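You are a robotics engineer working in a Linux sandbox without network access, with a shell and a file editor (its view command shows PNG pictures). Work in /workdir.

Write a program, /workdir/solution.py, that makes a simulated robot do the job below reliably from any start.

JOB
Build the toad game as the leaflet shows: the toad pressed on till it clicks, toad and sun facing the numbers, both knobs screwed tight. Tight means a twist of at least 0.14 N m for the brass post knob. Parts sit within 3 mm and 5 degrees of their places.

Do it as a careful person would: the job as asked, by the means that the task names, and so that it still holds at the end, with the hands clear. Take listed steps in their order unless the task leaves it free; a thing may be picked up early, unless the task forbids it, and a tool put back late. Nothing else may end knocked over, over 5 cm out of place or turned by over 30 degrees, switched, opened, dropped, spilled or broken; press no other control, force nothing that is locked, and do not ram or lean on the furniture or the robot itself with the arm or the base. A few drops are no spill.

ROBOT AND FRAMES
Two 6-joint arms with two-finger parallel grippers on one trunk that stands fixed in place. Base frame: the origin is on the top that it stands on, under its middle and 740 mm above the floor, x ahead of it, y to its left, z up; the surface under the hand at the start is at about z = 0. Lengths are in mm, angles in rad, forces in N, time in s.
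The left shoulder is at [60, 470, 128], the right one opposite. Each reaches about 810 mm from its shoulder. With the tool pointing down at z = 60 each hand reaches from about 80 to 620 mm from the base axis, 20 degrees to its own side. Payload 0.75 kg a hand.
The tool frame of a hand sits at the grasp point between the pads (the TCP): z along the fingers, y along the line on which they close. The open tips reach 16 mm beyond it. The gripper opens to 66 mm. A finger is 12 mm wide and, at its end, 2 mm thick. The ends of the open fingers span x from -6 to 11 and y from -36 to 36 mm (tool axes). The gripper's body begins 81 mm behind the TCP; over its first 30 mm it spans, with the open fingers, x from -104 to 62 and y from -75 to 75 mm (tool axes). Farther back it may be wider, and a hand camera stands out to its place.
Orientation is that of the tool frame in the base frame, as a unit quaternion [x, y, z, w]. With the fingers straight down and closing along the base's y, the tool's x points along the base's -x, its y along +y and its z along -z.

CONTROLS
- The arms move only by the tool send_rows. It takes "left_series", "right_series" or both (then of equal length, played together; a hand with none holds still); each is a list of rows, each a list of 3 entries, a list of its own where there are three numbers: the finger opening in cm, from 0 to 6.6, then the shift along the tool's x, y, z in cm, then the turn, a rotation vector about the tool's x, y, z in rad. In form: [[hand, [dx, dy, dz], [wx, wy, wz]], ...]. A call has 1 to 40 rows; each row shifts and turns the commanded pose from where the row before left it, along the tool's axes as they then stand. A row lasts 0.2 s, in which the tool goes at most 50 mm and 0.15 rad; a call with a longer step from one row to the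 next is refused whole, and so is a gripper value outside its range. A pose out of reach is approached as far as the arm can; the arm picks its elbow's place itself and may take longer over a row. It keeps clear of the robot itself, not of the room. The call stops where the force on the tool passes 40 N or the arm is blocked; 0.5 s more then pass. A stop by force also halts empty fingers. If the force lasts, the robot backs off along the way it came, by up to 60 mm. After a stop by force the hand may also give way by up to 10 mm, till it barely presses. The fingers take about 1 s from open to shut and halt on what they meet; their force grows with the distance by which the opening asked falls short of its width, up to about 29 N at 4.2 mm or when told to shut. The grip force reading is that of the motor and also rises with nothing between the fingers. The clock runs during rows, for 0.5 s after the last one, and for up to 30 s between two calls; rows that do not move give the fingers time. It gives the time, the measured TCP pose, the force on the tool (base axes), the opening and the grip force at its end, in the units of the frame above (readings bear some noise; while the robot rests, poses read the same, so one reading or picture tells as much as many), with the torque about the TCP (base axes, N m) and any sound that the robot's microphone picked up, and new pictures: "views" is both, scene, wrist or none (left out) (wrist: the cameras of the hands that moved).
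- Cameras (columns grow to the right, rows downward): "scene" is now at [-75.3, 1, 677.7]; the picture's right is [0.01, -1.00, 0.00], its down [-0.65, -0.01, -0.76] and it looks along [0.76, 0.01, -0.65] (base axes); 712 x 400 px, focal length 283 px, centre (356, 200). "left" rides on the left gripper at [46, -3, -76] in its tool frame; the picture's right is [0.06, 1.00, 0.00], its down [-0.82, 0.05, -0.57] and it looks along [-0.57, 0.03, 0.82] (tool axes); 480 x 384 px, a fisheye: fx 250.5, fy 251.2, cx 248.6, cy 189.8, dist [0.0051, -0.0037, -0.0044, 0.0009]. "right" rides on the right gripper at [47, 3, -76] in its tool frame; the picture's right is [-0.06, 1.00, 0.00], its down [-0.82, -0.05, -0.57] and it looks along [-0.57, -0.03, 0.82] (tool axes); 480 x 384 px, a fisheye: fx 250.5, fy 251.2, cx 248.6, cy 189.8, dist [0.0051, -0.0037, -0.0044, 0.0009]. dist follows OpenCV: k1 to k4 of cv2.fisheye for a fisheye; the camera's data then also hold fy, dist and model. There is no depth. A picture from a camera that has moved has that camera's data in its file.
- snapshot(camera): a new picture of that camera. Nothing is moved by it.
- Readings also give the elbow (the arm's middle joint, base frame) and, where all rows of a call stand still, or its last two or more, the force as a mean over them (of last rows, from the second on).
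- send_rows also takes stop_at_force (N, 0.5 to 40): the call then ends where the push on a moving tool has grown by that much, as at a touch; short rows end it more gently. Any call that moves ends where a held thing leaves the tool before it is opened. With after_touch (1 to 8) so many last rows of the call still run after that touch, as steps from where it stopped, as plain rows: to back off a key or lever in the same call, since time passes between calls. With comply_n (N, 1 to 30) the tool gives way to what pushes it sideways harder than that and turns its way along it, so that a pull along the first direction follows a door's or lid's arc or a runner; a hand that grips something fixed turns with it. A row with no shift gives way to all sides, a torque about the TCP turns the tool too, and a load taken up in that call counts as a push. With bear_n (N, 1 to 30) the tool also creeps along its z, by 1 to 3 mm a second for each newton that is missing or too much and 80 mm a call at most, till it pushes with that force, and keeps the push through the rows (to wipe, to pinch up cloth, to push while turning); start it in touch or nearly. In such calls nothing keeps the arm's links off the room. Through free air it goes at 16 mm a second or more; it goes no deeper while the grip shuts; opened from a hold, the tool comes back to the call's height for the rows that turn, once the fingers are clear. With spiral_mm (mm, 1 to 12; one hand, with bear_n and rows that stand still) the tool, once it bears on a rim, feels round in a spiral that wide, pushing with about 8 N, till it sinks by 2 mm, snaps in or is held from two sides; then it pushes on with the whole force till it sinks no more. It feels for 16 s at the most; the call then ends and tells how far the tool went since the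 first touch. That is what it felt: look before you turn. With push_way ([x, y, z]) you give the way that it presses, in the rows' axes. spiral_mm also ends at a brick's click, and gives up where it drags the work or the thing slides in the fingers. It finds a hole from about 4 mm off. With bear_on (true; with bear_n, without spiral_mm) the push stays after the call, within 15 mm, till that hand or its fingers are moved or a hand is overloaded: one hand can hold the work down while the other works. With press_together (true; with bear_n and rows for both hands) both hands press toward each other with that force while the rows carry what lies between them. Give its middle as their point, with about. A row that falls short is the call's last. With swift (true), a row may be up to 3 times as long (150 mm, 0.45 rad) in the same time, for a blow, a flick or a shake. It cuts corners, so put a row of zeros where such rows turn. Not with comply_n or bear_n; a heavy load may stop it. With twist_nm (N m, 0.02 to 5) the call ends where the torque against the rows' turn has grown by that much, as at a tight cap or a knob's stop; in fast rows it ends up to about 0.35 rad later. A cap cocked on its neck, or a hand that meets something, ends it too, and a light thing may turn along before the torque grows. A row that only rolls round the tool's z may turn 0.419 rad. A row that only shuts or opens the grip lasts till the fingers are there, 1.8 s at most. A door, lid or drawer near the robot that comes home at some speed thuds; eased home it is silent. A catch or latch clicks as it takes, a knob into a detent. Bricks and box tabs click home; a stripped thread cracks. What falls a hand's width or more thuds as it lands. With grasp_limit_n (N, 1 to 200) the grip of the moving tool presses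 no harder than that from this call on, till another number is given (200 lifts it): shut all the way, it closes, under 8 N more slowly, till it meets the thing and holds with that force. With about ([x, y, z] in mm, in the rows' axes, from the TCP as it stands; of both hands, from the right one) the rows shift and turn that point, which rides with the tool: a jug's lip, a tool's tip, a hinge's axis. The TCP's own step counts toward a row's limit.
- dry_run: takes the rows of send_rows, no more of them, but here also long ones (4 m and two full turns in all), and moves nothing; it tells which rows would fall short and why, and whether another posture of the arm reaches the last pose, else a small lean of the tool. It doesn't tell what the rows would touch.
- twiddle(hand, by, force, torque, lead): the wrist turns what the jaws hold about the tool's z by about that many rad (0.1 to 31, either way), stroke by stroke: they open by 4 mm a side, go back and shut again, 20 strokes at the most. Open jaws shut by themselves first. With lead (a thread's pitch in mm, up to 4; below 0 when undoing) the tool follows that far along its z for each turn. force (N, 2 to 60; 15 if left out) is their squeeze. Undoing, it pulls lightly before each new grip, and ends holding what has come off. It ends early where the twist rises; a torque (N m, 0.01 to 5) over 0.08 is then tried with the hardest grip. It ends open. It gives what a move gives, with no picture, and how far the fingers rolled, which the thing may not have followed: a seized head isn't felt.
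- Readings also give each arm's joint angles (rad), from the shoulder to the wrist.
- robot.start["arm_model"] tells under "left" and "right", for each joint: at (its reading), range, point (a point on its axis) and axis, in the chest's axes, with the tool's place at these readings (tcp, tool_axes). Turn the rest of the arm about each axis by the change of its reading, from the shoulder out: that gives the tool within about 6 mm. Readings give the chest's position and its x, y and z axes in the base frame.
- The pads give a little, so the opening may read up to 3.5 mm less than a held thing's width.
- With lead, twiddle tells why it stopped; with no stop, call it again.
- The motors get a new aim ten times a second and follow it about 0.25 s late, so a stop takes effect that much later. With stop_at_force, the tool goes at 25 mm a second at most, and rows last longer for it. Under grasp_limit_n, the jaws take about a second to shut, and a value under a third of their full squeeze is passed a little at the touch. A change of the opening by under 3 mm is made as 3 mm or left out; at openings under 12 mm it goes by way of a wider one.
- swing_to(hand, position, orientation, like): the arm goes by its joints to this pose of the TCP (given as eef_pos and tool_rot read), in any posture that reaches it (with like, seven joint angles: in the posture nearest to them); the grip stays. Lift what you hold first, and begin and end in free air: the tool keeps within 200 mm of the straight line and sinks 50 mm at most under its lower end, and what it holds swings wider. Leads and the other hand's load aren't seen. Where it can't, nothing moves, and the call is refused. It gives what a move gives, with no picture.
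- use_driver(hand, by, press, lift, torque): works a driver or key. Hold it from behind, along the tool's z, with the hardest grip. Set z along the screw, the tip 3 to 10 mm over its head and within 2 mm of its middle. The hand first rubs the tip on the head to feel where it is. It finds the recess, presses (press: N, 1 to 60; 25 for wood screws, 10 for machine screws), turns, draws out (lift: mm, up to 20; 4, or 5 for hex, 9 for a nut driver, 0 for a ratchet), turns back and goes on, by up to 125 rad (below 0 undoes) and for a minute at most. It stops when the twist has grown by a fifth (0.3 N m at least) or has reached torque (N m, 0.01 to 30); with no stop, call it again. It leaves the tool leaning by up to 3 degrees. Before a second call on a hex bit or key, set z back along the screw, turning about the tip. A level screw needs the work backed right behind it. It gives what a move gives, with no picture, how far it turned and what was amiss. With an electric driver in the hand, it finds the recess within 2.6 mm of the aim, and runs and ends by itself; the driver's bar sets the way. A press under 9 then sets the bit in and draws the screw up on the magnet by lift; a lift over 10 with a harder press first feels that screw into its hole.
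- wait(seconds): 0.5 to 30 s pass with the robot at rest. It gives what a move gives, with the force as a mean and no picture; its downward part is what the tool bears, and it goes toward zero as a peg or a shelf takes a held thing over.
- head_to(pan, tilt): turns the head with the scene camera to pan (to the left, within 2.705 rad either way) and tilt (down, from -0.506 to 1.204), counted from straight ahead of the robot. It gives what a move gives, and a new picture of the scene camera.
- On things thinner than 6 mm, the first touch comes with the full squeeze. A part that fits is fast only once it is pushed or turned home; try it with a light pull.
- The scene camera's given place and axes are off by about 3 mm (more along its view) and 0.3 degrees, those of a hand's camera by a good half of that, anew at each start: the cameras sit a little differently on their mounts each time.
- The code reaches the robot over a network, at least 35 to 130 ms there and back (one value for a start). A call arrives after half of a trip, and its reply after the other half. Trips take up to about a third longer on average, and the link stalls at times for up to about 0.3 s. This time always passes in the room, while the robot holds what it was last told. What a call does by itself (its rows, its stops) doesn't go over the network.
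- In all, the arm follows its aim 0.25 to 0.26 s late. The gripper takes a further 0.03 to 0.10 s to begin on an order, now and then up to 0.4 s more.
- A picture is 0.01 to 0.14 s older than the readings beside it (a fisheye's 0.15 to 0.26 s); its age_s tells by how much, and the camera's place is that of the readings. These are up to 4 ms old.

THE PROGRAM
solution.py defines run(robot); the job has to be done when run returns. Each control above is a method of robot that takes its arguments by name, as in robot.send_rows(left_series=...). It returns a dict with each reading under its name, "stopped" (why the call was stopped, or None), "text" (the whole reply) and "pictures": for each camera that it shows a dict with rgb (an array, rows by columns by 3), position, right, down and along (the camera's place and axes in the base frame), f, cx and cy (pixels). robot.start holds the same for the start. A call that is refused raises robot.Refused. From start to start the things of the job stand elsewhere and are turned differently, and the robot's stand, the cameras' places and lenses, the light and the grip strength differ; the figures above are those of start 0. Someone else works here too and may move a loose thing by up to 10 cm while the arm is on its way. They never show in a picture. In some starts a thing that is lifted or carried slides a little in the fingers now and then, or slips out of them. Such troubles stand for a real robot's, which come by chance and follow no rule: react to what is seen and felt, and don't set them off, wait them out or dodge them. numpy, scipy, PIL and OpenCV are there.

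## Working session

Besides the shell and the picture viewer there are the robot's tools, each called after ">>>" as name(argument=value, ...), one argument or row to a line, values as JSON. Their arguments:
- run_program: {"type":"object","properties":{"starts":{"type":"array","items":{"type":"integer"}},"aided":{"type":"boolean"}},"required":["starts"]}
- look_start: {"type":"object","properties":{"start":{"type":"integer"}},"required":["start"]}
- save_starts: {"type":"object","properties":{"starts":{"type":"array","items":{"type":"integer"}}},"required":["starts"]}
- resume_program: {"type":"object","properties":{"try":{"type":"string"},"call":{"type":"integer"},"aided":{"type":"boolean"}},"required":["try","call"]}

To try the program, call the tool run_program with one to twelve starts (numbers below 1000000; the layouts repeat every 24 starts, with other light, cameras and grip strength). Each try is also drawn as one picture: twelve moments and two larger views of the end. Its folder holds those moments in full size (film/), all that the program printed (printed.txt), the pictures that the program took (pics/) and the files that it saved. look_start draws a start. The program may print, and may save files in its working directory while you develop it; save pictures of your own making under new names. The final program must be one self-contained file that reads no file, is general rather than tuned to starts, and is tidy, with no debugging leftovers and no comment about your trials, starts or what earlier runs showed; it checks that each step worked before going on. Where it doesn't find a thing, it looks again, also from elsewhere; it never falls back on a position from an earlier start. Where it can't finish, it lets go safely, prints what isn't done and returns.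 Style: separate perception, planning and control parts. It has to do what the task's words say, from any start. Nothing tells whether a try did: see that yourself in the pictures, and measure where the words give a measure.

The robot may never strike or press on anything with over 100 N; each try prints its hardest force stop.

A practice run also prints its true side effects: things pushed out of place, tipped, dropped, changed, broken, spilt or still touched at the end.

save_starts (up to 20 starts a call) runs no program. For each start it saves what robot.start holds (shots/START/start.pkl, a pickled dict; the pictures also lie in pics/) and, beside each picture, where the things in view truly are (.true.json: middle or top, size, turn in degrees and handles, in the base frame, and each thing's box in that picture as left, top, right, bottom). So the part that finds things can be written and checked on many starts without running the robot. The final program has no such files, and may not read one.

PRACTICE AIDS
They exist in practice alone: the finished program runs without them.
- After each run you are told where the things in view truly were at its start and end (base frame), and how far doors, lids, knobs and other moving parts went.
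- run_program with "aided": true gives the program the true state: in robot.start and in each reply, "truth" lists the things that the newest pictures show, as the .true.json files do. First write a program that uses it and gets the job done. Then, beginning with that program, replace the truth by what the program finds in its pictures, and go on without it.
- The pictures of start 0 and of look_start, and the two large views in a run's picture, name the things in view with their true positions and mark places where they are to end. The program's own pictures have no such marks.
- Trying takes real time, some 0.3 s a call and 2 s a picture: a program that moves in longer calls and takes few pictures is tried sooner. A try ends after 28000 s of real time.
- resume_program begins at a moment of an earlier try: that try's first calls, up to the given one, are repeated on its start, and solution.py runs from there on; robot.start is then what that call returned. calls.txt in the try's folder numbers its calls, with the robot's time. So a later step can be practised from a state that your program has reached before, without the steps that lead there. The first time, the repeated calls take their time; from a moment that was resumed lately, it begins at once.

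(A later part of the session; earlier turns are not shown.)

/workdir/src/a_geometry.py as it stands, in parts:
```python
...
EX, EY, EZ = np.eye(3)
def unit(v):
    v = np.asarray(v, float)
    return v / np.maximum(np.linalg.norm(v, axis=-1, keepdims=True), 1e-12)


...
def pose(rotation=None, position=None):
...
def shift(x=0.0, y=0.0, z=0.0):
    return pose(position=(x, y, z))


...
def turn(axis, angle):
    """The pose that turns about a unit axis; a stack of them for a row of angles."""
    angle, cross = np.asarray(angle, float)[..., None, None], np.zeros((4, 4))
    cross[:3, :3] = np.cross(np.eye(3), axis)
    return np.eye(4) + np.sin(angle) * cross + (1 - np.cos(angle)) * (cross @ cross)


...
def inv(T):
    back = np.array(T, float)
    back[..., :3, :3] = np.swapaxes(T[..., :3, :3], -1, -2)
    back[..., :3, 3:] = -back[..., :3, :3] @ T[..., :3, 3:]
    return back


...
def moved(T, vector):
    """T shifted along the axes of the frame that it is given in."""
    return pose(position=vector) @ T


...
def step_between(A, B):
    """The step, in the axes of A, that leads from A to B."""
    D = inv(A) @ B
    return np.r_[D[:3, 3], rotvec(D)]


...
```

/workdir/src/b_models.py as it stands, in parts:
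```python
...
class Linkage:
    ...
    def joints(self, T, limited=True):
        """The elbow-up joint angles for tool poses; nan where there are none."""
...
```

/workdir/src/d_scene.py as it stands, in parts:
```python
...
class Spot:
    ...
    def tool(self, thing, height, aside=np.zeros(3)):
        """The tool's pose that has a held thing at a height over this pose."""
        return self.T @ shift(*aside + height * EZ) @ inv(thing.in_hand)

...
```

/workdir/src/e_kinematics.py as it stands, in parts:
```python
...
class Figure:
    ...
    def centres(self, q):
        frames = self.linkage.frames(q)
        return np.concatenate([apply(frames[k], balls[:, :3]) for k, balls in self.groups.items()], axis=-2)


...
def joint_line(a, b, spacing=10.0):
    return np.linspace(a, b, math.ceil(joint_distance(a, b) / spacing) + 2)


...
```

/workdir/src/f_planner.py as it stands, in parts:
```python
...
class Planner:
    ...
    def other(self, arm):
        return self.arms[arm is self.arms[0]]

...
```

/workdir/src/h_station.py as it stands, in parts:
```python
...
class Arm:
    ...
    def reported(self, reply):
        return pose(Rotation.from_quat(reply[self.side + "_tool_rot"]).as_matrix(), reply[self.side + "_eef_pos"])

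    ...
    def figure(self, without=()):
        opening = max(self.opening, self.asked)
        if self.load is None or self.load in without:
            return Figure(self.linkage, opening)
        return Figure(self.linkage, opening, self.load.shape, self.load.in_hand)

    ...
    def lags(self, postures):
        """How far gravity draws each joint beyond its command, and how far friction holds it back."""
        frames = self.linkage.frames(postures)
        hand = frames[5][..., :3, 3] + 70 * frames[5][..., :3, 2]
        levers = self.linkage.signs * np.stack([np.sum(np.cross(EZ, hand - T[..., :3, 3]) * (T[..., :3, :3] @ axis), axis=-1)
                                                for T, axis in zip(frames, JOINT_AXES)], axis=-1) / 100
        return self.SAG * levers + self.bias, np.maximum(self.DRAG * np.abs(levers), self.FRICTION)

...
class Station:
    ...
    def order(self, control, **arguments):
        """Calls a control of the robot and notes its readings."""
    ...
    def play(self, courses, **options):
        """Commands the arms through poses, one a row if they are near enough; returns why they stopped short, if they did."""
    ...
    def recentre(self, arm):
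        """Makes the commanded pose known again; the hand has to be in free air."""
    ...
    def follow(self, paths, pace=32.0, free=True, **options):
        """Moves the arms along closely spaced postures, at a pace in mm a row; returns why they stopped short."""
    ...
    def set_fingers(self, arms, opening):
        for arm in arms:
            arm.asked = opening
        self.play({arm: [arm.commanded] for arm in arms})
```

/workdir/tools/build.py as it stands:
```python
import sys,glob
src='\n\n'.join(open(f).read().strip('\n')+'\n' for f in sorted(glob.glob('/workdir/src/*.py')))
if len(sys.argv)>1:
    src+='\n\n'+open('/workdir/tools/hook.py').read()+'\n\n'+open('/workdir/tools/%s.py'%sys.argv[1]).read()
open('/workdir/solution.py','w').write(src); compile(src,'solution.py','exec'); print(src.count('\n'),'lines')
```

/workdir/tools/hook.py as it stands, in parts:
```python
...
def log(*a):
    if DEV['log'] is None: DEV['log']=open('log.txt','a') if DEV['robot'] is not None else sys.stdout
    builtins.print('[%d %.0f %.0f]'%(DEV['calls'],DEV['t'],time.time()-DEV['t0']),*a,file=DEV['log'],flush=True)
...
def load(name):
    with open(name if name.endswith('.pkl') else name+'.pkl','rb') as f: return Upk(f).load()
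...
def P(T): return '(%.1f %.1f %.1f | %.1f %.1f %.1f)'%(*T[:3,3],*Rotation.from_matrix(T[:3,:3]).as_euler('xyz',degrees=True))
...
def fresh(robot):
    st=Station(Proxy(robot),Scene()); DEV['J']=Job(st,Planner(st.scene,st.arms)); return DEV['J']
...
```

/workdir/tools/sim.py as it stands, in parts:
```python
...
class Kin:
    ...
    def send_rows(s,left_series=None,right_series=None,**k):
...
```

View /workdir/view/a.png

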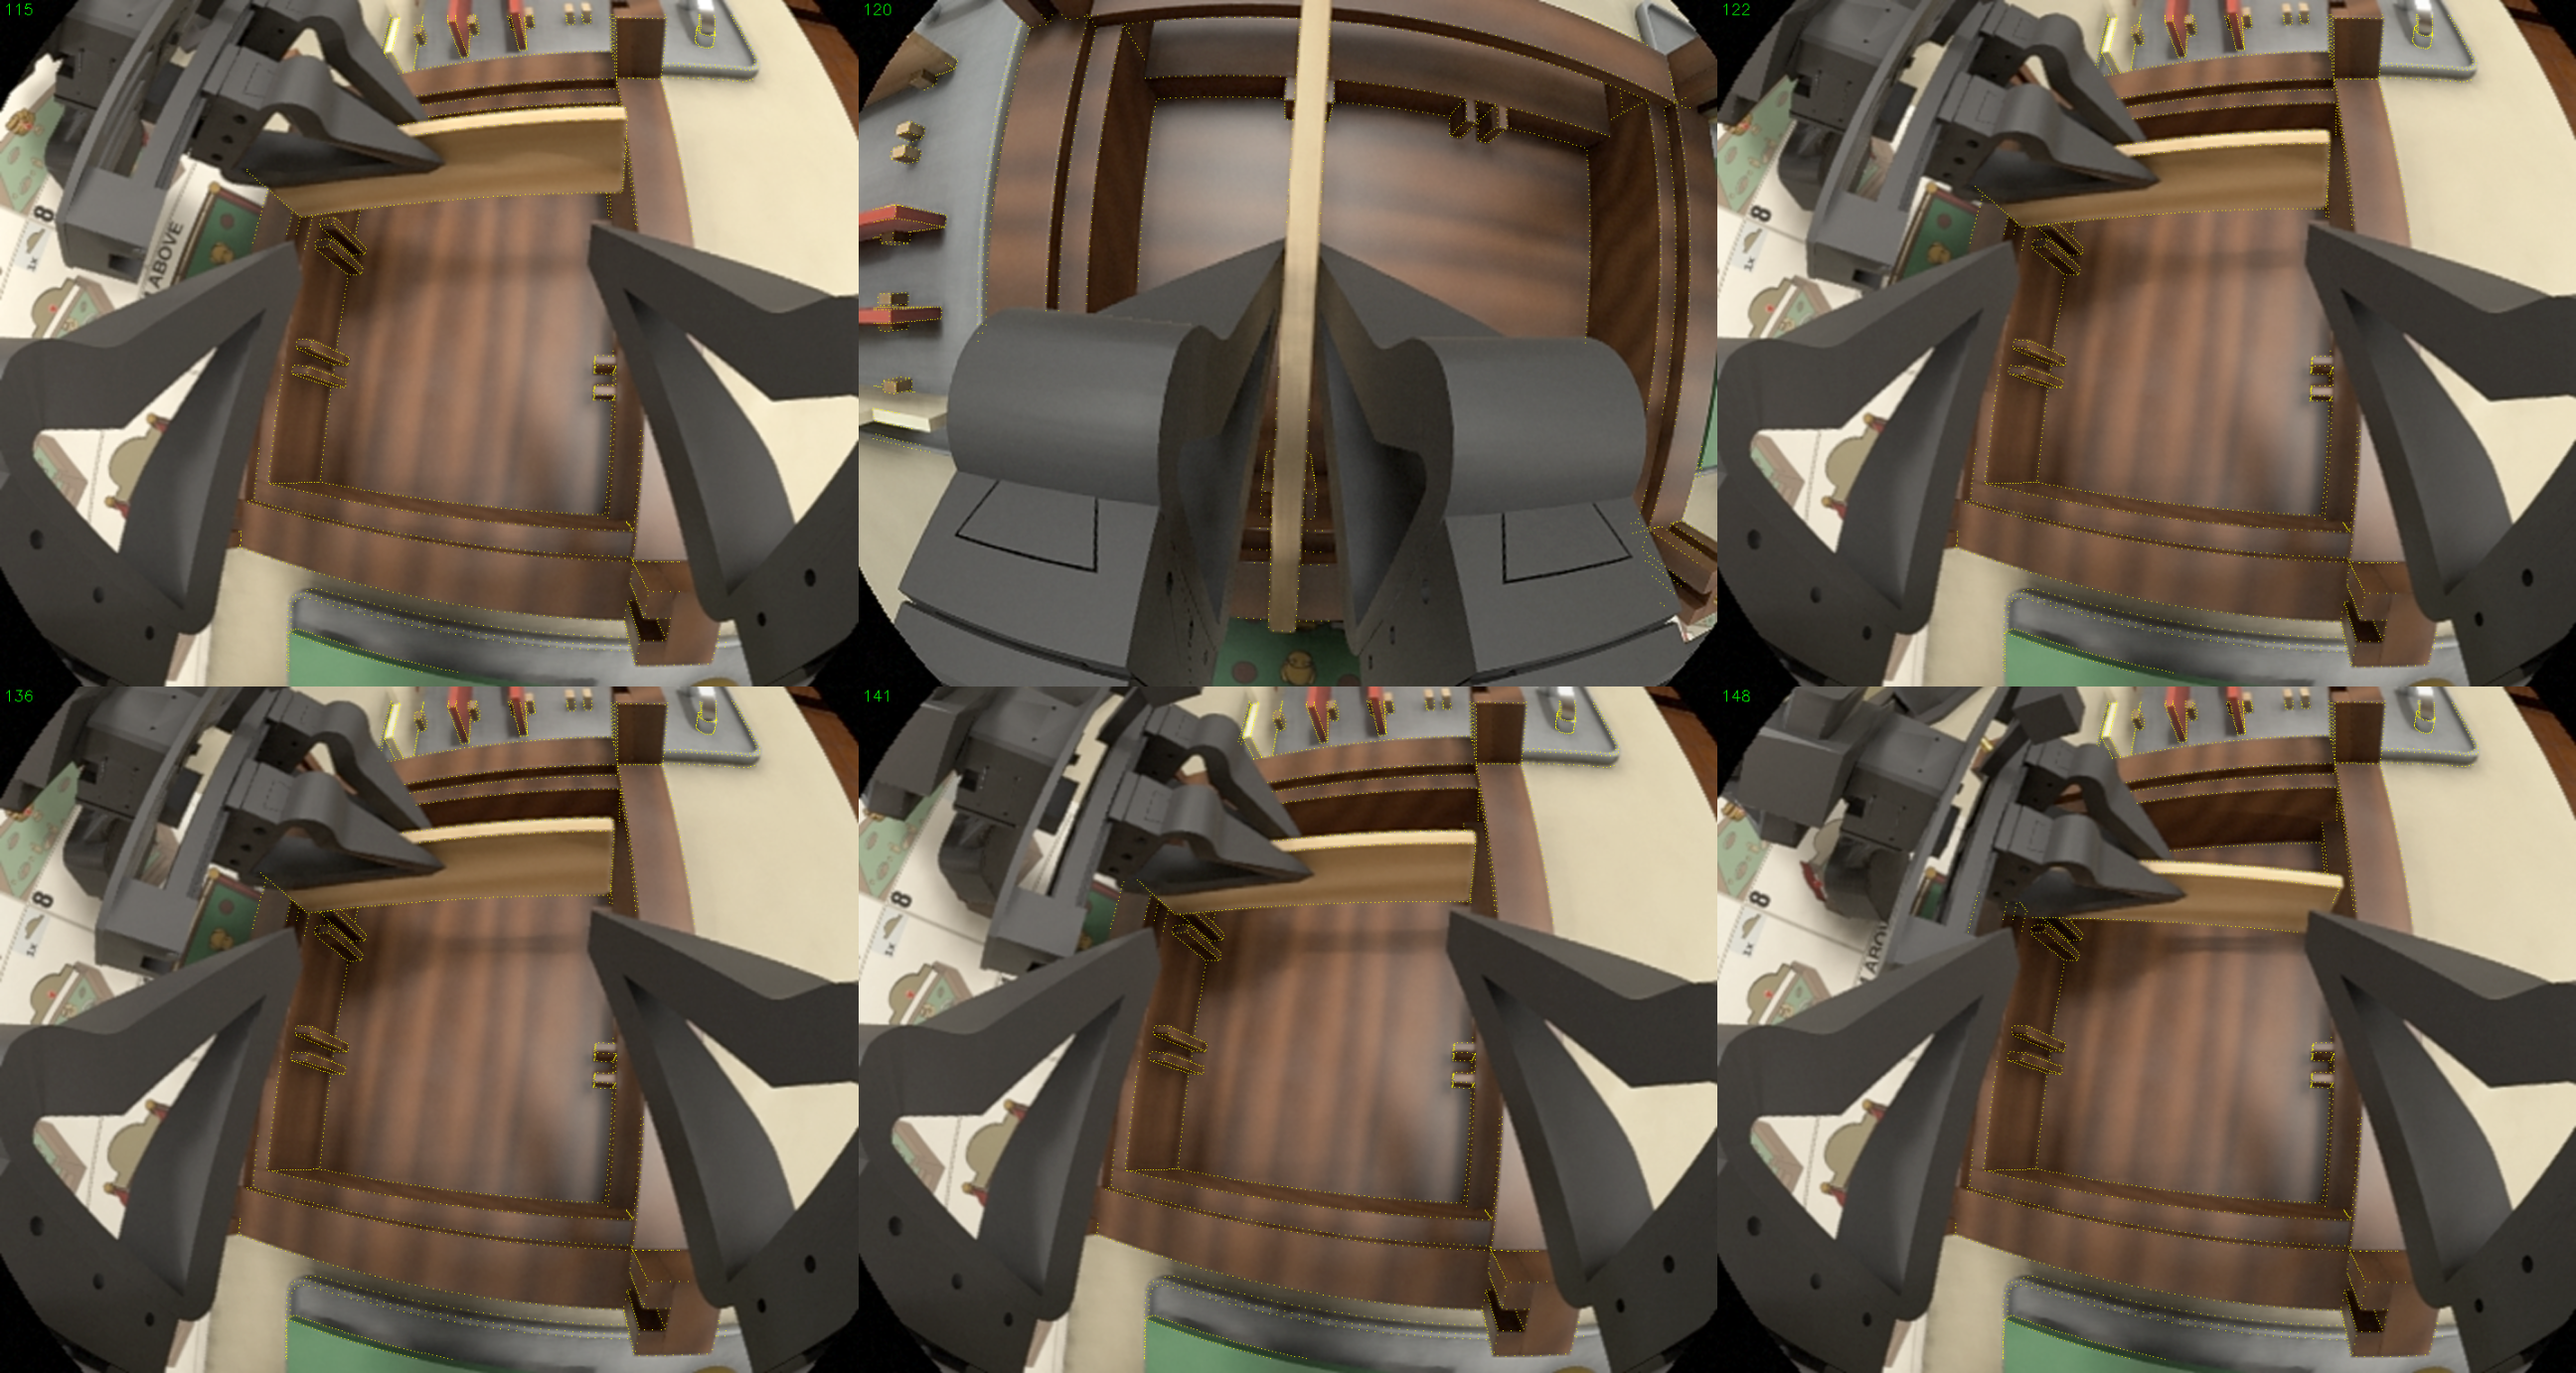

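```bash
cd /workdir; cat > tools/x_near.py <<'E'
def odd(r): return [l for l in r['text'].split('\n') if not l.startswith(('left_','right_','chest','head','t:'))]
@guarded
def run(robot):
    J=fresh(robot); st=J.station; L,R=st.arms; px=st.robot
    def go(arm,T):
        if arm.adrift: st.recentre(arm)
        st.follow({arm:joint_line(arm.posture,arm.linkage.joints(T,limited=False))})
    def plain(arm,T,tag):
        q=arm.linkage.joints(T,limited=False); q0=arm.linkage.joints(arm.commanded,limited=False)
        st.play({arm:arm.linkage.tool(np.linspace(q0,q,5)[1:])})
        st.order('wait',seconds=0.5)
        j=np.array(px.last[arm.side+'_joint angles']); 
        f=arm.figure(); o=J.planner.other(arm); fo=o.figure(); gap=(cdist(f.centres(arm.posture),fo.centres(o.posture))-f.radii[:,None]-fo.radii).min()
        log(tag,'cmd',np.round(q,2),'read-cmd',np.round(1e3*(arm.read-q)),'sag',np.round(1e3*arm.lags(q)[0]),'xyz',np.round(arm.reading[:3,3]-T[:3,3],1),'F',arm.force,'gap %.0f'%gap)
    go(R,shift(300,-470,260)@turn(EY,math.pi))
    q=np.array([1.0,0.55,1.3,-0.4,1.28,-2.08]); go(L,L.linkage.tool(q))
    L.bias[:]=0
    for e in [1.2,1.1,1.0,0.9,0.85,0.8,0.75,0.7,0.65,0.6,0.55,0.5,0.45,0.4,0.45,0.5,0.55,0.6,0.65,0.7,0.75,0.8,0.9,1.0]:
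        q=np.array([1.0,0.55+(1.3-e)*0.35,e,-0.4,1.28,-2.08]); plain(L,L.linkage.tool(q),'stretch z%.0f'%L.linkage.tool(q)[2,3])
    TL=np.array([[0.86719, -0.00103, 0.49798, 462.66522], [-0.00086, -1.0, -0.00057, -4.16933], [0.49798, 7e-05, -0.86719, 97.00505], [0.0, 0.0, 0.0, 1.0]]); TR_=np.array([[0.10098, 0.96186, -0.25421, 507.0026], [0.64657, 0.13075, 0.75157, -85.3918], [0.75614, -0.24026, -0.6087, 157.39435], [0.0, 0.0, 0.0, 1.0]])
    fix=lambda T:pose(Rotation.from_matrix(T[:3,:3]).as_matrix(),T[:3,3]); TL,TR_=fix(TL),fix(TR_)
    up=np.array([-80,70,110.]); st.set_fingers([L],5)
    go(L,moved(TL,up+(0,50,0))); go(R,moved(TR_,up)); L.bias[:]=0
    for d in (40,30,25,20,15,10,5,0,-5,-10,-15):
        T=moved(TL,up+(0,d,0)); s=step_between(L.commanded,T)
        r=px._r.dry_run(left_series=[[0.5,(s[:3]/10).tolist(),s[3:].tolist()]]); log('dry',r['text'][:300])
        plain(L,T,'near %d'%d)
    plain(L,moved(TL,up+(0,40,0)),'back')
    print('done')
E
python3 tools/build.py x_near
```

```text
2921 lines
```

>>> run_program(
  starts=[122],
)

```text
start 122: the program ran to its end; ended at 111 s after 90 calls; force stops 0; side effects: none; picture: runs/045_start122/film.png
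truly, at the start (base frame, mm): toad game cabinet middle [575.0, -43.0, 59.0], turned -158.0 degrees; cream sun board middle [398.0, 255.0, 58.0], turned 90.0 degrees; red side board middle [444.0, 255.0, 32.0], turned 90.0 degrees; red side board middle [490.0, 255.0, 32.0], turned 90.0 degrees; pale divider middle [536.0, 255.0, 28.0], turned 90.0 degrees; pale divider middle [582.0, 255.0, 28.0], turned 90.0 degrees; green deck middle [472.0, -341.0, 40.0], turned 90.0 degrees; yellow paddle wheel middle [531.0, -499.0, 11.0], turned 0.0 degrees; chrome bridge middle [635.0, 195.0, 23.0], turned 90.0 degrees; chrome bridge middle [634.0, 328.0, 23.0], turned -157.0 degrees; brass toad middle [621.0, -259.0, 34.0], turned 90.0 degrees; brass post knob middle [652.0, -502.0, 9.0], turned -54.0 degrees; brass post knob middle [612.0, -354.0, 14.0], turned 178.0 degrees; toad game leaflet middle [226.0, -128.0, 133.0], turned 80.0 degrees; grey parts tray middle [522.0, -341.0, 12.0], turned 90.0 degrees
truly, at the end (base frame, mm): toad game cabinet middle [587.0, -62.0, 59.0], turned -153.0 degrees; cream sun board middle [398.0, 255.0, 58.0], turned 90.0 degrees; red side board middle [444.0, 255.0, 32.0], turned 90.0 degrees; red side board middle [490.0, 255.0, 32.0], turned 90.0 degrees; pale divider middle [536.0, 255.0, 28.0], turned 90.0 degrees; pale divider middle [582.0, 255.0, 28.0], turned 90.0 degrees; green deck middle [474.0, -350.0, 40.0], turned 90.0 degrees; yellow paddle wheel middle [531.0, -499.0, 11.0], turned 0.0 degrees; chrome bridge middle [635.0, 195.0, 23.0], turned 90.0 degrees; chrome bridge middle [634.0, 328.0, 23.0], turned -157.0 degrees; brass toad middle [622.0, -268.0, 34.0], turned 90.0 degrees; brass post knob middle [652.0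, -502.0, 9.0], turned -54.0 degrees; brass post knob middle [614.0, -363.0, 14.0], turned 178.0 degrees; grey parts tray middle [520.0, 255.0, 10.0], turned 90.0 degrees; toad game leaflet middle [211.0, -129.0, 133.0], turned 83.0 degrees; grey parts tray middle [524.0, -351.0, 12.0], turned 90.0 degrees
done
```

```bash
cd /workdir; cut -c1-260 runs/045_start122/log.txt
```

```text
[6 15 11] stretch z97 cmd [ 1.    0.58  1.2  -0.4   1.28 -2.08] read-cmd [ 0.  3. 19.  3.  0. -4.] sag [ 0. 21.  6.  2.  0.  0.] xyz [-3.2  3.7 -7.5] F [-6.6 10.  -0.4] gap 390
[8 17 14] stretch z110 cmd [ 1.    0.62  1.1  -0.4   1.28 -2.08] read-cmd [  8.   6.  13.   7.  12. -12.] sag [ 0. 22.  6.  2.  0.  0.] xyz [-7.2  1.4 -8.3] F [-6.7  7.3  2.7] gap 377
[10 20 18] stretch z124 cmd [ 1.    0.66  1.   -0.4   1.28 -2.08] read-cmd [ 10.   8.  20.  10.  12. -13.] sag [ 0. 22.  6.  2.  1.  0.] xyz [ -9.3   1.  -12.5] F [-10.2  12.4  -2.5] gap 367
[12 22 21] stretch z138 cmd [ 1.    0.69  0.9  -0.4   1.28 -2.08] read-cmd [-2. 10. 13.  3.  0. -1.] sag [ 0. 23.  6.  2.  1.  0.] xyz [ -0.8   2.5 -10.6] F [-5.8  8.6 -1. ] gap 356
[14 25 23] stretch z145 cmd [ 1.    0.71  0.85 -0.4   1.28 -2.08] read-cmd [-2.  9. 13.  4.  3.  0.] sag [ 0. 23.  6.  2.  1.  0.] xyz [ -1.1   2.8 -10.2] F [-6.   9.3 -2.3] gap 349
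[16 27 24] stretch z153 cmd [ 1.    0.73  0.8  -0.4   1.28 -2.08] read-cmd [-2.  9. 10.  4.  4. -5.] sag [ 0. 23.  6.  2.  1.  0.] xyz [-0.8  2.3 -9.9] F [-3.   4.  -0.1] gap 343
[18 30 26] stretch z161 cmd [ 1.    0.74  0.75 -0.4   1.28 -2.08] read-cmd [-3.  5. 21.  6. -1. -5.] sag [ 0. 23.  6.  2.  1.  0.] xyz [ -1.3   2.8 -11.2] F [-3.6  5.8 -0.9] gap 338
[20 32 28] stretch z168 cmd [ 1.    0.76  0.7  -0.4   1.28 -2.08] read-cmd [-1.  2. 30.  2. -6.  1.] sag [ 0. 24.  6.  2.  1.  0.] xyz [ -1.3   2.8 -11.9] F [-1.   1.1  1.4] gap 333
[22 35 30] stretch z176 cmd [ 1.    0.78  0.65 -0.4   1.28 -2.08] read-cmd [-1.  3. 26.  1. -0.  1.] sag [ 0. 24.  7.  2.  1.  0.] xyz [ -1.4   2.8 -11.4] F [-4.1  8.  -1.1] gap 328
[24 37 32] stretch z184 cmd [ 1.    0.8   0.6  -0.4   1.28 -2.08] read-cmd [-2. 14.  7.  5.  7. -3.] sag [ 0. 24.  7.  2.  1.  0.] xyz [ -0.5   1.2 -12.3] F [-2.   3.3  0.3] gap 322
[26 40 35] stretch z192 cmd [ 1.    0.81  0.55 -0.4   1.28 -2.08] read-cmd [-1. 13.  9.  5.  5. -5.] sag [ 0. 24.  7.  2.  1.  0.] xyz [ -0.6   0.9 -12.7] F [-4.8  9.  -2.3] gap 318
[28 42 37] stretch z200 cmd [ 1.    0.83  0.5  -0.4   1.28 -2.08] read-cmd [ -2.   3.  29.   7. -11.  -4.] sag [ 0. 24.  7.  2.  1.  0.] xyz [ -0.6   0.3 -12.9] F [ 1.  -1.1  1.8] gap 315
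[30 45 39] stretch z208 cmd [ 1.    0.85  0.45 -0.4   1.28 -2.08] read-cmd [-1.  8. 16.  4.  3. -6.] sag [ 0. 24.  6.  2.  1.  0.] xyz [ -0.3   1.1 -12.1] F [-1.1  2.1 -0.1] gap 312
[32 47 42] stretch z216 cmd [ 1.    0.86  0.4  -0.4   1.28 -2.08] read-cmd [-1. 11. 10.  5.  7. -6.] sag [ 0. 24.  6.  2.  2.  0.] xyz [ -0.4   0.8 -12.3] F [-5.2  8.6 -2. ] gap 309
[34 50 44] stretch z208 cmd [ 1.    0.85  0.45 -0.4   1.28 -2.08] read-cmd [-2. 28. 13.  5. -1. -4.] sag [ 0. 24.  6.  2.  1.  0.] xyz [  0.7  -0.7 -23.9] F [-1.9  4.2 -2.2] gap 312
[36 52 46] stretch z200 cmd [ 1.    0.83  0.5  -0.4   1.28 -2.08] read-cmd [ -1.  26.  31.   5. -13.  -2.] sag [ 0. 24.  7.  2.  1.  0.] xyz [ -0.   -1.2 -28.2] F [  8.6 -13.5   2.1] gap 316
[38 55 49] stretch z192 cmd [ 1.    0.81  0.55 -0.4   1.28 -2.08] read-cmd [-2. 31. 21.  5. -8. -1.] sag [ 0. 24.  7.  2.  1.  0.] xyz [  0.5  -0.6 -27.5] F [  8.1 -13.3   3.2] gap 320
[40 57 51] stretch z184 cmd [ 1.    0.8   0.6  -0.4   1.28 -2.08] read-cmd [-1. 34. 13.  6. -5. -1.] sag [ 0. 24.  7.  2.  1.  0.] xyz [ -0.   -1.1 -26.4] F [  7.7 -12.5   1.4] gap 324
[42 60 53] stretch z176 cmd [ 1.    0.78  0.65 -0.4   1.28 -2.08] read-cmd [-2. 35.  9.  4.  2. -2.] sag [ 0. 24.  7.  2.  1.  0.] xyz [  0.1   0.6 -25.9] F [  7.4 -13.    2.2] gap 329
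[44 62 55] stretch z168 cmd [ 1.    0.76  0.7  -0.4   1.28 -2.08] read-cmd [-2. 39. -1.  6.  1. -5.] sag [ 0. 24.  6.  2.  1.  0.] xyz [  0.5  -0.9 -24.5] F [  6.9 -11.    0.7] gap 333
[46 65 58] stretch z161 cmd [ 1.    0.74  0.75 -0.4   1.28 -2.08] read-cmd [ -1.  28.  21.   5. -11.  -2.] sag [ 0. 23.  6.  2.  1.  0.] xyz [ -0.6   0.5 -24.8] F [ 3.3 -4.2 -1.2] gap 340
[48 67 60] stretch z153 cmd [ 1.    0.73  0.8  -0.4   1.28 -2.08] read-cmd [-1. 41. -3.  3.  1.  0.] sag [ 0. 23.  6.  2.  1.  0.] xyz [  0.6  -0.4 -24.2] F [  7.6 -10.5   0.2] gap 345
[50 70 63] stretch z138 cmd [ 1.    0.69  0.9  -0.4   1.28 -2.08] read-cmd [-1. 30.  9.  2. -7.  9.] sag [ 0. 23.  6.  2.  1.  0.] xyz [ -0.1   0.6 -20.9] F [  5.7 -10.4   1.7] gap 358
[52 72 66] stretch z124 cmd [ 1.    0.66  1.   -0.4   1.28 -2.08] read-cmd [  1.  14.  -4.  -1. -12.  16.] sag [ 0. 22.  6.  2.  1.  0.] xyz [ 1.1 -3.  -5.8] F [ 5.4 -9.4  6.5] gap 366
[55 80 75] dry every row is in reach
[57 83 77] near 40 cmd [ 1.02  0.24  1.42 -0.47  1.23 -2.02] read-cmd [-1. -1. 23.  0. -6.  4.] sag [ 0. 18.  6.  3.  1.  0.] xyz [-1.8  3.3 -7.5] F [-3.4  4.3 -1.5] gap 50
[57 83 77] dry every row is in reach
[59 86 79] near 30 cmd [ 1.03  0.27  1.38 -0.47  1.25 -2.02] read-cmd [-3.  3. 21.  4. -7. -2.] sag [ 0. 19.  6.  3.  1.  0.] xyz [-0.8  2.8 -8.4] F [-3.2  6.2 -1.6] gap 42
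[59 86 80] dry every row is in reach
[61 88 82] near 25 cmd [ 1.04  0.28  1.35 -0.47  1.26 -2.01] read-cmd [-3.  2. 21.  3. -5. -2.] sag [ 0. 19.  6.  3.  1.  0.] xyz [-1.1  3.1 -8.4] F [-3.7  5.5 -1.9] gap 39
[61 88 82] dry every row is in reach
[63 91 84] near 20 cmd [ 1.04  0.3   1.33 -0.47  1.27 -2.01] read-cmd [-4.  2. 20.  3. -4. -1.] sag [ 0. 19.  6.  3.  1.  0.] xyz [-0.6  3.3 -8.1] F [-2.8  6.5 -1.4] gap 36
[63 91 84] dry every row is in reach
[65 93 86] near 15 cmd [ 1.05  0.31  1.31 -0.47  1.28 -2.01] read-cmd [ -3.   1.  25.   4. -10.  -0.] sag [ 0. 19.  6.  3.  1.  0.] xyz [-1.   3.  -9.2] F [-3.3  6.3 -2.7] gap 33
[65 93 87] dry every row is in reach
[67 96 89] near 10 cmd [ 1.06  0.33  1.28 -0.47  1.29 -2.01] read-cmd [-3.  5. 15.  3. -2.  0.] sag [ 0. 19.  6.  3.  1.  0.] xyz [-0.3  2.5 -8. ] F [-3.5  6.3 -2.3] gap 30
[67 96 89] dry every row is in reach
[69 98 91] near 5 cmd [ 1.06  0.34  1.26 -0.47  1.3  -2.01] read-cmd [-1.  5. 15.  3. -2.  0.] sag [ 0. 19.  6.  3.  1.  0.] xyz [-1.   2.  -8.2] F [-3.5  5.7 -3.1] gap 28
[69 98 91] dry every row is in reach
[71 101 93] near 0 cmd [ 1.07  0.36  1.23 -0.47  1.31 -2.01] read-cmd [-4.  2. 23.  3. -7. -0.] sag [ 0. 20.  6.  3.  1.  0.] xyz [-0.3  3.4 -9. ] F [-3.8  6.4 -3.1] gap 26
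[71 101 93] dry every row is in reach
[73 104 96] near -5 cmd [ 1.07  0.38  1.21 -0.47  1.32 -2.01] read-cmd [-1.  4. 20.  3. -6. -0.] sag [ 0. 20.  6.  3.  1.  0.] xyz [-1.1  2.1 -9.1] F [-2.4  5.4 -2.3] gap 25
[73 104 96] dry every row is in reach
[75 106 98] near -10 cmd [ 1.08  0.39  1.18 -0.47  1.33 -2.01] read-cmd [-3.  4. 21.  3. -7.  1.] sag [ 0. 20.  6.  3.  1.  0.] xyz [-0.3  2.6 -9.4] F [-2.8  6.8 -3. ] gap 23
[75 106 98] dry every row is in reach
[77 109 100] near -15 cmd [ 1.08  0.41  1.15 -0.47  1.34 -2.01] read-cmd [-4.  3. 21.  4. -6. -1.] sag [ 0. 20.  6.  3.  1.  0.] xyz [ 0.   2.9 -8.9] F [-2.9  7.4 -2.7] gap 23
[79 111 103] back cmd [ 1.02  0.24  1.42 -0.47  1.23 -2.02] read-cmd [-1. 26.  7.  2. -1.  3.] sag [ 0. 18.  6.  3.  1.  0.] xyz [  0.4  -0.4 -14.8] F [ 4.4 -6.8  1.4] gap 43
```

```bash
cd /workdir; cat > tools/x_near.py <<'E'
@guarded
def run(robot):
    J=fresh(robot); st=J.station; L,R=st.arms; px=st.robot
    def go(arm,q):
        if arm.adrift: st.recentre(arm)
        st.follow({arm:joint_line(arm.posture,q)})
    def plain(arm,T,tag,n=1):
        q=arm.linkage.joints(T,limited=False); q0=arm.linkage.joints(arm.commanded,limited=False)
        st.play({arm:arm.linkage.tool(np.linspace(q0,q,n+1)[1:])})
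        r=np.delete(np.array(px.last[arm.side+'_joint angles']),2); e=arm.reading[:3,3]-T[:3,3]
        log(tag,'cmd %.3f'%q[2],'read-cmd',np.round(1e3*(arm.read-q)),'j',np.round(1e3*(r-q)),'xyz',np.round(e,1),'F',arm.force)
    q=np.array([-0.1,0.3,1.0,-0.46,1.26,-2.06]); go(L,np.array([0.9,0.2,0.96,0,1.8,0.9])); go(L,np.array([-0.1,0.2,0.96,0,1.8,0.9])); go(L,q)
    q=np.array([-0.1,0.82,0.71,-0.46,1.3,-2.06]); go(L,q); T=L.commanded
    out=unit(np.r_[T[:2,3]-L.linkage.shoulder[:2],0])
    for k in range(3): plain(L,T,'still')
    T=moved(T,-12*EZ); plain(L,T,'down12',3)
    for k in range(3): plain(L,T,'still')
    for k in range(10): T=moved(T,0.5*out); plain(L,T,'out')
    for k in range(16): T=moved(T,-0.5*out); plain(L,T,'in')
    for k in range(5): T=moved(T,1.5*out); plain(L,T,'out1.5')
    for k in range(5): T=moved(T,-1.5*out); plain(L,T,'in1.5')
    for k in range(6): T=moved(T,-2*EZ); plain(L,T,'down2')
    for k in range(8): T=moved(T,4*EZ); plain(L,T,'up4')
    for k in range(3): T=moved(T,-10*EZ); plain(L,T,'down10',5)
    print('done')
E
python3 tools/build.py x_near
```

```text
2917 lines
```

>>> run_program(
  starts=[122],
)

```text
start 122: the program ran to its end; ended at 69 s after 65 calls; force stops 0; side effects: none; picture: runs/046_start122/film.png
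truly, at the start (base frame, mm): toad game cabinet middle [575.0, -43.0, 59.0], turned -158.0 degrees; cream sun board middle [398.0, 255.0, 58.0], turned 90.0 degrees; red side board middle [444.0, 255.0, 32.0], turned 90.0 degrees; red side board middle [490.0, 255.0, 32.0], turned 90.0 degrees; pale divider middle [536.0, 255.0, 28.0], turned 90.0 degrees; pale divider middle [582.0, 255.0, 28.0], turned 90.0 degrees; green deck middle [472.0, -341.0, 40.0], turned 90.0 degrees; yellow paddle wheel middle [531.0, -499.0, 11.0], turned 0.0 degrees; chrome bridge middle [635.0, 195.0, 23.0], turned 90.0 degrees; chrome bridge middle [634.0, 328.0, 23.0], turned -157.0 degrees; brass toad middle [621.0, -259.0, 34.0], turned 90.0 degrees; brass post knob middle [652.0, -502.0, 9.0], turned -54.0 degrees; brass post knob middle [612.0, -354.0, 14.0], turned 178.0 degrees; toad game leaflet middle [226.0, -128.0, 133.0], turned 80.0 degrees; grey parts tray middle [522.0, -341.0, 12.0], turned 90.0 degrees
truly, at the end (base frame, mm): toad game cabinet middle [575.0, -43.0, 59.0], turned -158.0 degrees; cream sun board middle [398.0, 255.0, 58.0], turned 90.0 degrees; red side board middle [444.0, 255.0, 32.0], turned 90.0 degrees; red side board middle [490.0, 255.0, 32.0], turned 90.0 degrees; pale divider middle [536.0, 255.0, 28.0], turned 90.0 degrees; pale divider middle [582.0, 255.0, 28.0], turned 90.0 degrees; green deck middle [472.0, -341.0, 40.0], turned 90.0 degrees; yellow paddle wheel middle [531.0, -499.0, 11.0], turned 0.0 degrees; chrome bridge middle [635.0, 195.0, 23.0], turned 90.0 degrees; chrome bridge middle [634.0, 328.0, 23.0], turned -157.0 degrees; brass toad middle [621.0, -259.0, 34.0], turned 90.0 degrees; brass post knob middle [652.0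, -502.0, 9.0], turned -54.0 degrees; brass post knob middle [612.0, -354.0, 14.0], turned 178.0 degrees; toad game leaflet middle [226.0, -128.0, 133.0], turned 80.0 degrees; grey parts tray middle [522.0, -341.0, 12.0], turned 90.0 degrees; grey parts tray middle [520.0, 255.0, 10.0], turned 90.0 degrees
done
```

```bash
cd /workdir; cut -c1-200 runs/046_start122/log.txt | cut -d']' -f2-
```

```text
 still cmd 0.699 read-cmd [-3.  2. 28.  3. -8. -3.] j [ -3.   2.  29.   2. -12.  -2.] xyz [ -3.    0.8 -11.2] F [-12.1  -1.1  -2.6]
 still cmd 0.699 read-cmd [ -3.   0.  32.   2. -12.  -1.] j [ -3.   2.  29.   2. -12.  -2.] xyz [ -3.    0.9 -11.1] F [-10.5  -1.2  -1.6]
 still cmd 0.699 read-cmd [ -3.   1.  31.   2. -11.  -2.] j [ -3.   4.  29.   2. -12.  -2.] xyz [ -2.9   0.9 -11.1] F [-9.7 -0.7 -1.3]
 down12 cmd 0.745 read-cmd [-3.  9.  4.  3.  2. -2.] j [-3.  9.  5.  2. -2. -2.] xyz [-1.5  1.2 -7.5] F [ 3.2 -0.2  3. ]
 still cmd 0.745 read-cmd [-3.  8.  7.  2.  0. -1.] j [-3.  9.  7.  2. -2. -2.] xyz [-1.6  1.2 -7.9] F [ 3.4 -0.4  2.3]
 still cmd 0.745 read-cmd [-3.  8.  7.  2.  0. -1.] j [-3.  9.  7.  1. -2. -2.] xyz [-1.6  1.2 -7.9] F [3.6 0.9 2.1]
 still cmd 0.745 read-cmd [-3.  8.  9.  2. -2. -2.] j [-3.  9.  7.  1. -2. -2.] xyz [-1.6  1.2 -8.2] F [ 2.9 -0.7  1.5]
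 out cmd 0.739 read-cmd [-3.  5. 15.  2. -4. -0.] j [-3.  8. 13.  1. -4. -1.] xyz [-2.1  1.  -8.3] F [-3.9  0.5  0.9]
 out cmd 0.733 read-cmd [-2.  8. 16.  2. -2.  2.] j [-3.  7. 17.  1. -6.  1.] xyz [ -2.5   0.9 -10.5] F [-11.7  -0.9  -1.5]
 out cmd 0.727 read-cmd [-2. 11. 10.  1. -1.  2.] j [-3. 13.  8.  0. -2.  1.] xyz [ -1.7   0.9 -10.3] F [-12.5  -2.4  -1.6]
 out cmd 0.721 read-cmd [-2.  8. 15.  0. -3.  3.] j [-2. 10. 12. -0. -4.  3.] xyz [ -2.1   0.8 -10.2] F [-12.   -1.4  -1.8]
 out cmd 0.715 read-cmd [-2.  6. 19.  0. -5.  4.] j [-2.  7. 18. -1. -7.  4.] xyz [ -2.5   0.7 -10.2] F [-11.   -0.7  -1.9]
 out cmd 0.709 read-cmd [ -2.  -1.  32.   0. -13.   7.] j [-2.  5. 24. -1. -9.  5.] xyz [ -3.    0.5 -10.1] F [-11.1  -0.6  -2.3]
 out cmd 0.703 read-cmd [ -1.   3.  27.  -1. -10.   7.] j [ -2.   5.  25.  -2. -10.   7.] xyz [ -2.7   0.4 -11.2] F [-12.5  -1.4  -2.1]
 out cmd 0.696 read-cmd [-1.  9. 16. -1. -4.  7.] j [-2. 11. 14. -2. -3.  4.] xyz [ -2.    0.6 -11. ] F [-12.2  -1.2  -2.1]
 out cmd 0.690 read-cmd [-1.  8. 18. -2. -5.  6.] j [-2.  8. 17. -2. -6.  6.] xyz [ -2.2   0.5 -11. ] F [-12.4  -2.3  -2.1]
 out cmd 0.684 read-cmd [-2.  7. 20. -0. -6.  5.] j [-2.  9. 18. -2. -8.  4.] xyz [ -2.2   0.7 -11. ] F [-12.4  -1.5  -2.8]
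 in cmd 0.690 read-cmd [-2. 11. 12.  0. -3.  3.] j [-2. 12. 12. -1. -3.  3.] xyz [ -1.6   0.8 -10.9] F [-11.7  -0.9  -2.7]
 in cmd 0.696 read-cmd [-2. 14.  5.  1. -0.  2.] j [-2. 16.  6. -1. -2.  1.] xyz [ -1.1   0.9 -10.9] F [-7.4 -0.6 -0.9]
 in cmd 0.703 read-cmd [-2. 18.  1.  0.  3.  1.] j [-2. 19.  2. -1.  0. -0.] xyz [ -1.    0.9 -11.8] F [ 5.6 -1.   2.5]
 in cmd 0.709 read-cmd [-2. 21. -3.  1.  4. -3.] j [-2. 22. -4. -0.  3. -2.] xyz [ -0.6   1.  -12. ] F [5.8 0.2 2.4]
 in cmd 0.715 read-cmd [-2. 24. -2.  1.  4. -3.] j [-2. 24. -1.  0.  2. -3.] xyz [ -0.9   1.  -14.5] F [7.5 1.2 2.1]
 in cmd 0.721 read-cmd [-2. 24.  6.  1. -2. -1.] j [-2. 27.  2.  1. -0. -1.] xyz [ -1.    0.7 -17.2] F [9.4 1.1 1.9]
 in cmd 0.727 read-cmd [-1. 29.  4.  1. -0. -1.] j [-3. 30.  4.  1.  0. -1.] xyz [ -1.1   0.6 -19.5] F [10.7  0.7  0.9]
 in cmd 0.733 read-cmd [-2. 31. 10.  1. -3.  0.] j [-3. 31.  9.  2. -4. -0.] xyz [ -1.6   0.7 -22.7] F [12.4  1.5  1.1]
 in cmd 0.739 read-cmd [-2. 34.  3.  3. -1.  0.] j [-1. 35.  3.  1. -2. -1.] xyz [ -1.    0.4 -22.6] F [11.3  1.5  0.7]
 in cmd 0.745 read-cmd [-2. 36.  6.  3. -1. -0.] j [-1. 38.  4.  1.  0. -0.] xyz [ -1.5   0.4 -24.5] F [13.8  2.1  1.3]
 in cmd 0.751 read-cmd [-2. 39. -0.  3.  2. -2.] j [-1. 40. -2.  2.  1. -1.] xyz [ -1.1   0.5 -24.3] F [13.1  1.8  0.4]
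 in cmd 0.756 read-cmd [-2. 42. -6.  4.  5. -3.] j [-1. 43. -7.  2.  3. -3.] xyz [ -0.6   0.5 -24.2] F [12.2  1.4  0.6]
 in cmd 0.762 read-cmd [-2. 38.  7.  2. -1. -0.] j [-1. 42.  2.  3.  0. -2.] xyz [ -1.7   0.4 -26.4] F [15.1  0.6  0.5]
 in cmd 0.768 read-cmd [-1. 40.  3.  2.  3.  2.] j [-1. 42.  0.  1.  2. -1.] xyz [ -1.5   0.  -25.7] F [15.7  1.5 -0.6]
 in cmd 0.773 read-cmd [-1. 38.  6.  1.  1.  3.] j [ 0. 41.  4.  2.  1.  0.] xyz [ -1.7  -0.  -26. ] F [15.4  1.7  0.4]
 in cmd 0.779 read-cmd [-1. 39.  5.  2.  0.  0.] j [ 0. 41.  1. -0.  2.  1.] xyz [ -1.5  -0.1 -26. ] F [14.8  1.9  0.4]
 out1.5 cmd 0.762 read-cmd [-0. 30. 20.  1. -5.  3.] j [ 1. 32. 18. -1. -5.  3.] xyz [ -2.9  -0.5 -25.7] F [ 6.8  1.3 -1.2]
 out1.5 cmd 0.745 read-cmd [ 0. 21. 22. -1. -8.  6.] j [ 1. 25. 19. -3. -9.  5.] xyz [ -2.2  -0.5 -20.5] F [-5.9 -0.1 -1.6]
 out1.5 cmd 0.727 read-cmd [  1.  12.  25.  -3. -10.   7.] j [ 1. 15. 20. -4. -9.  6.] xyz [ -2.2  -0.5 -15.4] F [-9.4 -1.2 -2. ]
 out1.5 cmd 0.709 read-cmd [  2.   3.  31.  -5. -13.  11.] j [  2.   5.  28.  -3. -11.   6.] xyz [ -2.5  -0.9 -11.9] F [-11.6  -0.9  -1.6]
 out1.5 cmd 0.690 read-cmd [  2.  -2.  39.  -6. -15.  13.] j [  2.   0.  36.  -4. -15.  10.] xyz [ -3.1  -1.3 -11.6] F [-13.5  -1.1  -2.2]
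 in1.5 cmd 0.709 read-cmd [ 2.  8. 20. -4. -7.  8.] j [ 2. 10. 17. -3. -7.  5.] xyz [ -1.7  -1.  -11.5] F [-6.7 -0.5 -1.2]
 in1.5 cmd 0.727 read-cmd [ 1. 17. 12. -0. -4.  2.] j [ 1. 20.  8. -2. -4.  1.] xyz [ -1.2  -0.6 -14.4] F [7.5 1.  1.6]
 in1.5 cmd 0.745 read-cmd [ 0. 28.  3.  0.  0. -2.] j [ 1. 30.  4. -1. -2. -2.] xyz [ -0.7  -0.3 -18.4] F [10.2  1.1  1.5]
 in1.5 cmd 0.762 read-cmd [-1. 37.  6.  3. -2.  0.] j [ 1. 37.  9.  1. -5.  1.] xyz [ -1.3  -0.3 -25.3] F [12.8  1.5  0.1]
 in1.5 cmd 0.779 read-cmd [-0. 39.  7.  2. -1.  1.] j [ 0. 41.  5. -0. -2.  1.] xyz [ -1.5  -0.2 -26.6] F [14.5  0.4  1.5]
 down2 cmd 0.785 read-cmd [-0. 37. 10.  2. -2.  2.] j [ 0. 39.  9.  1. -1.  1.] xyz [ -1.9  -0.3 -26.4] F [14.2  1.1  0.2]
 down2 cmd 0.792 read-cmd [-0. 36. 10.  2. -2. -0.] j [ 0. 37.  9.  0. -2. -1.] xyz [ -2.1  -0.3 -25.7] F [15.   2.   0.3]
 down2 cmd 0.798 read-cmd [-0. 34. 13.  1. -3.  2.] j [ 0. 36. 10.  1. -4.  0.] xyz [ -2.3  -0.1 -25.3] F [14.   1.   0.5]
 down2 cmd 0.804 read-cmd [-0. 34.  9.  1. -0.  1.] j [ 0. 35.  9.  1. -2.  0.] xyz [ -2.3  -0.3 -24.2] F [14.   1.4  0.4]
 down2 cmd 0.810 read-cmd [-0. 32. 15.  0. -4.  3.] j [ 0. 35. 14.  0. -4.  2.] xyz [ -2.7  -0.2 -25.2] F [13.8  2.7  0.2]
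 down2 cmd 0.816 read-cmd [-0. 31. 10.  2. -1.  1.] j [ 0. 33. 10.  1. -3.  1.] xyz [ -2.3  -0.2 -22.9] F [11.3  0.8 -0.2]
 up4 cmd 0.804 read-cmd [ -0.  32.  22.  -1. -10.   7.] j [  0.  33.  20.  -3. -10.   7.] xyz [ -2.9  -0.1 -26.9] F [ 1.7  1.4 -2. ]
 up4 cmd 0.792 read-cmd [ -0.  31.  26.  -4. -10.  11.] j [ 0. 34. 21. -5. -9. 10.] xyz [ -3.2   0.1 -27.3] F [-1.1 -0.4 -3.5]
 up4 cmd 0.779 read-cmd [-1. 31. 23. -3. -9.  7.] j [ 0. 34. 19. -3. -7.  8.] xyz [ -2.8   0.4 -26.8] F [-0.8 -1.  -2.4]
 up4 cmd 0.765 read-cmd [-0. 34. 13. -2. -2.  5.] j [ 0. 36. 13. -4. -5.  5.] xyz [ -2.1   0.3 -25.4] F [-1.6  0.  -3.9]
 up4 cmd 0.750 read-cmd [  0.  32.  29.  -6. -14.  13.] j [  0.  33.  28.  -4. -15.  10.] xyz [ -2.5   0.2 -29.2] F [ 4.4 -0.3 -2.7]
 up4 cmd 0.735 read-cmd [ 0. 30. 27. -4. -8. 10.] j [ 0. 32. 24. -4. -7.  9.] xyz [ -2.9   0.1 -27.4] F [-1.   0.  -3.4]
 up4 cmd 0.720 read-cmd [ 0. 31. 19. -3. -4. 10.] j [ 0. 33. 18. -4. -6.  8.] xyz [ -2.1   0.1 -25.5] F [-1.1  0.4 -3.4]
 up4 cmd 0.703 read-cmd [-0. 29. 21. -3. -5. 10.] j [ 0. 31. 21. -5. -7.  8.] xyz [ -2.2   0.4 -25.3] F [-2.1 -1.1 -3.1]
 down10 cmd 0.743 read-cmd [ 0. 29. 16.  2. -3.  3.] j [ 0. 31. 14.  0. -3.  3.] xyz [ -2.   -0.6 -24. ] F [13.9  1.7  1.3]
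 down10 cmd 0.779 read-cmd [ 0. 28. 12.  1. -4.  2.] j [ 0. 30.  8. -0. -4.  1.] xyz [ -1.5  -0.5 -21.5] F [9.6 2.5 1.4]
 down10 cmd 0.810 read-cmd [ 1. 26. 15. -1. -3.  6.] j [ 0. 28. 12. -2. -3.  6.] xyz [ -2.5  -0.5 -21.1] F [11.2  1.1  0.2]
```

```bash
cd /workdir; cat > /tmp/a.py <<'E'
exec(open('/workdir/tools/mv.py').read())
J=load('runs/044_start122/c89'); L,R=J.station.arms
for a,n in ((L,120),(R,122),(L,139)):
    v=load('runs/044_start122/v%03d'%n); T=v.picture.reported@inv(a.nominal_mount); print(P(T),np.round(a.linkage.joints(T,limited=False),4).tolist())
E
python3 /tmp/a.py
```

```text
(460.1 2.3 92.1 | 179.0 -25.6 0.6) [0.9775, 0.8296, 0.7879, -0.3758, 1.273, -2.0918]
(498.6 -86.7 145.5 | -159.7 -45.0 84.3) [0.4589, 0.7713, 0.8771, 0.8495, 1.4609, 1.8973]
(461.9 5.7 80.8 | 179.7 -25.1 0.4) [0.9715, 0.8362, 0.811, -0.3764, 1.2553, -2.0892]
```

```bash
cd /workdir; cat > tools/x_near.py <<'E'
def run(robot):
    s=robot.start; print({k:s[k] for k in s if 'joint' in k or 'eef' in k})
    R=Rotation.from_quat(s['left_tool_rot']).as_matrix()
    for name,d in (('down',(0,0,-3)),('-y',(0,-2,0)),('+x',(2,0,0)),('+y',(0,2,0))):
        print(name,robot.dry_run(left_series=[[0,(R.T@np.array(d)/10).tolist(),[0,0,0]]]*14)['text'][:900])
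    r=robot.send_rows(left_series=[[0,(R.T@np.array((0,0,-3.))/10).tolist(),[0,0,0]]]*3); print(r['text'])
    print(robot.dry_run(right_series=[[6.6,[0,0,-1],[0,0,0]]]*5)['text'][:600])
    r=robot.send_rows(right_series=[[6.6,[0,0,-1],[0,0,0]]]*5); print(r['text'])
    r=robot.send_rows(left_series=[[0,(R.T@np.array((0,0,-.1))/10).tolist(),[0,0,0]]]*3); print(r['text'])
E
python3 tools/build.py x_near
```

```text
2901 lines
```

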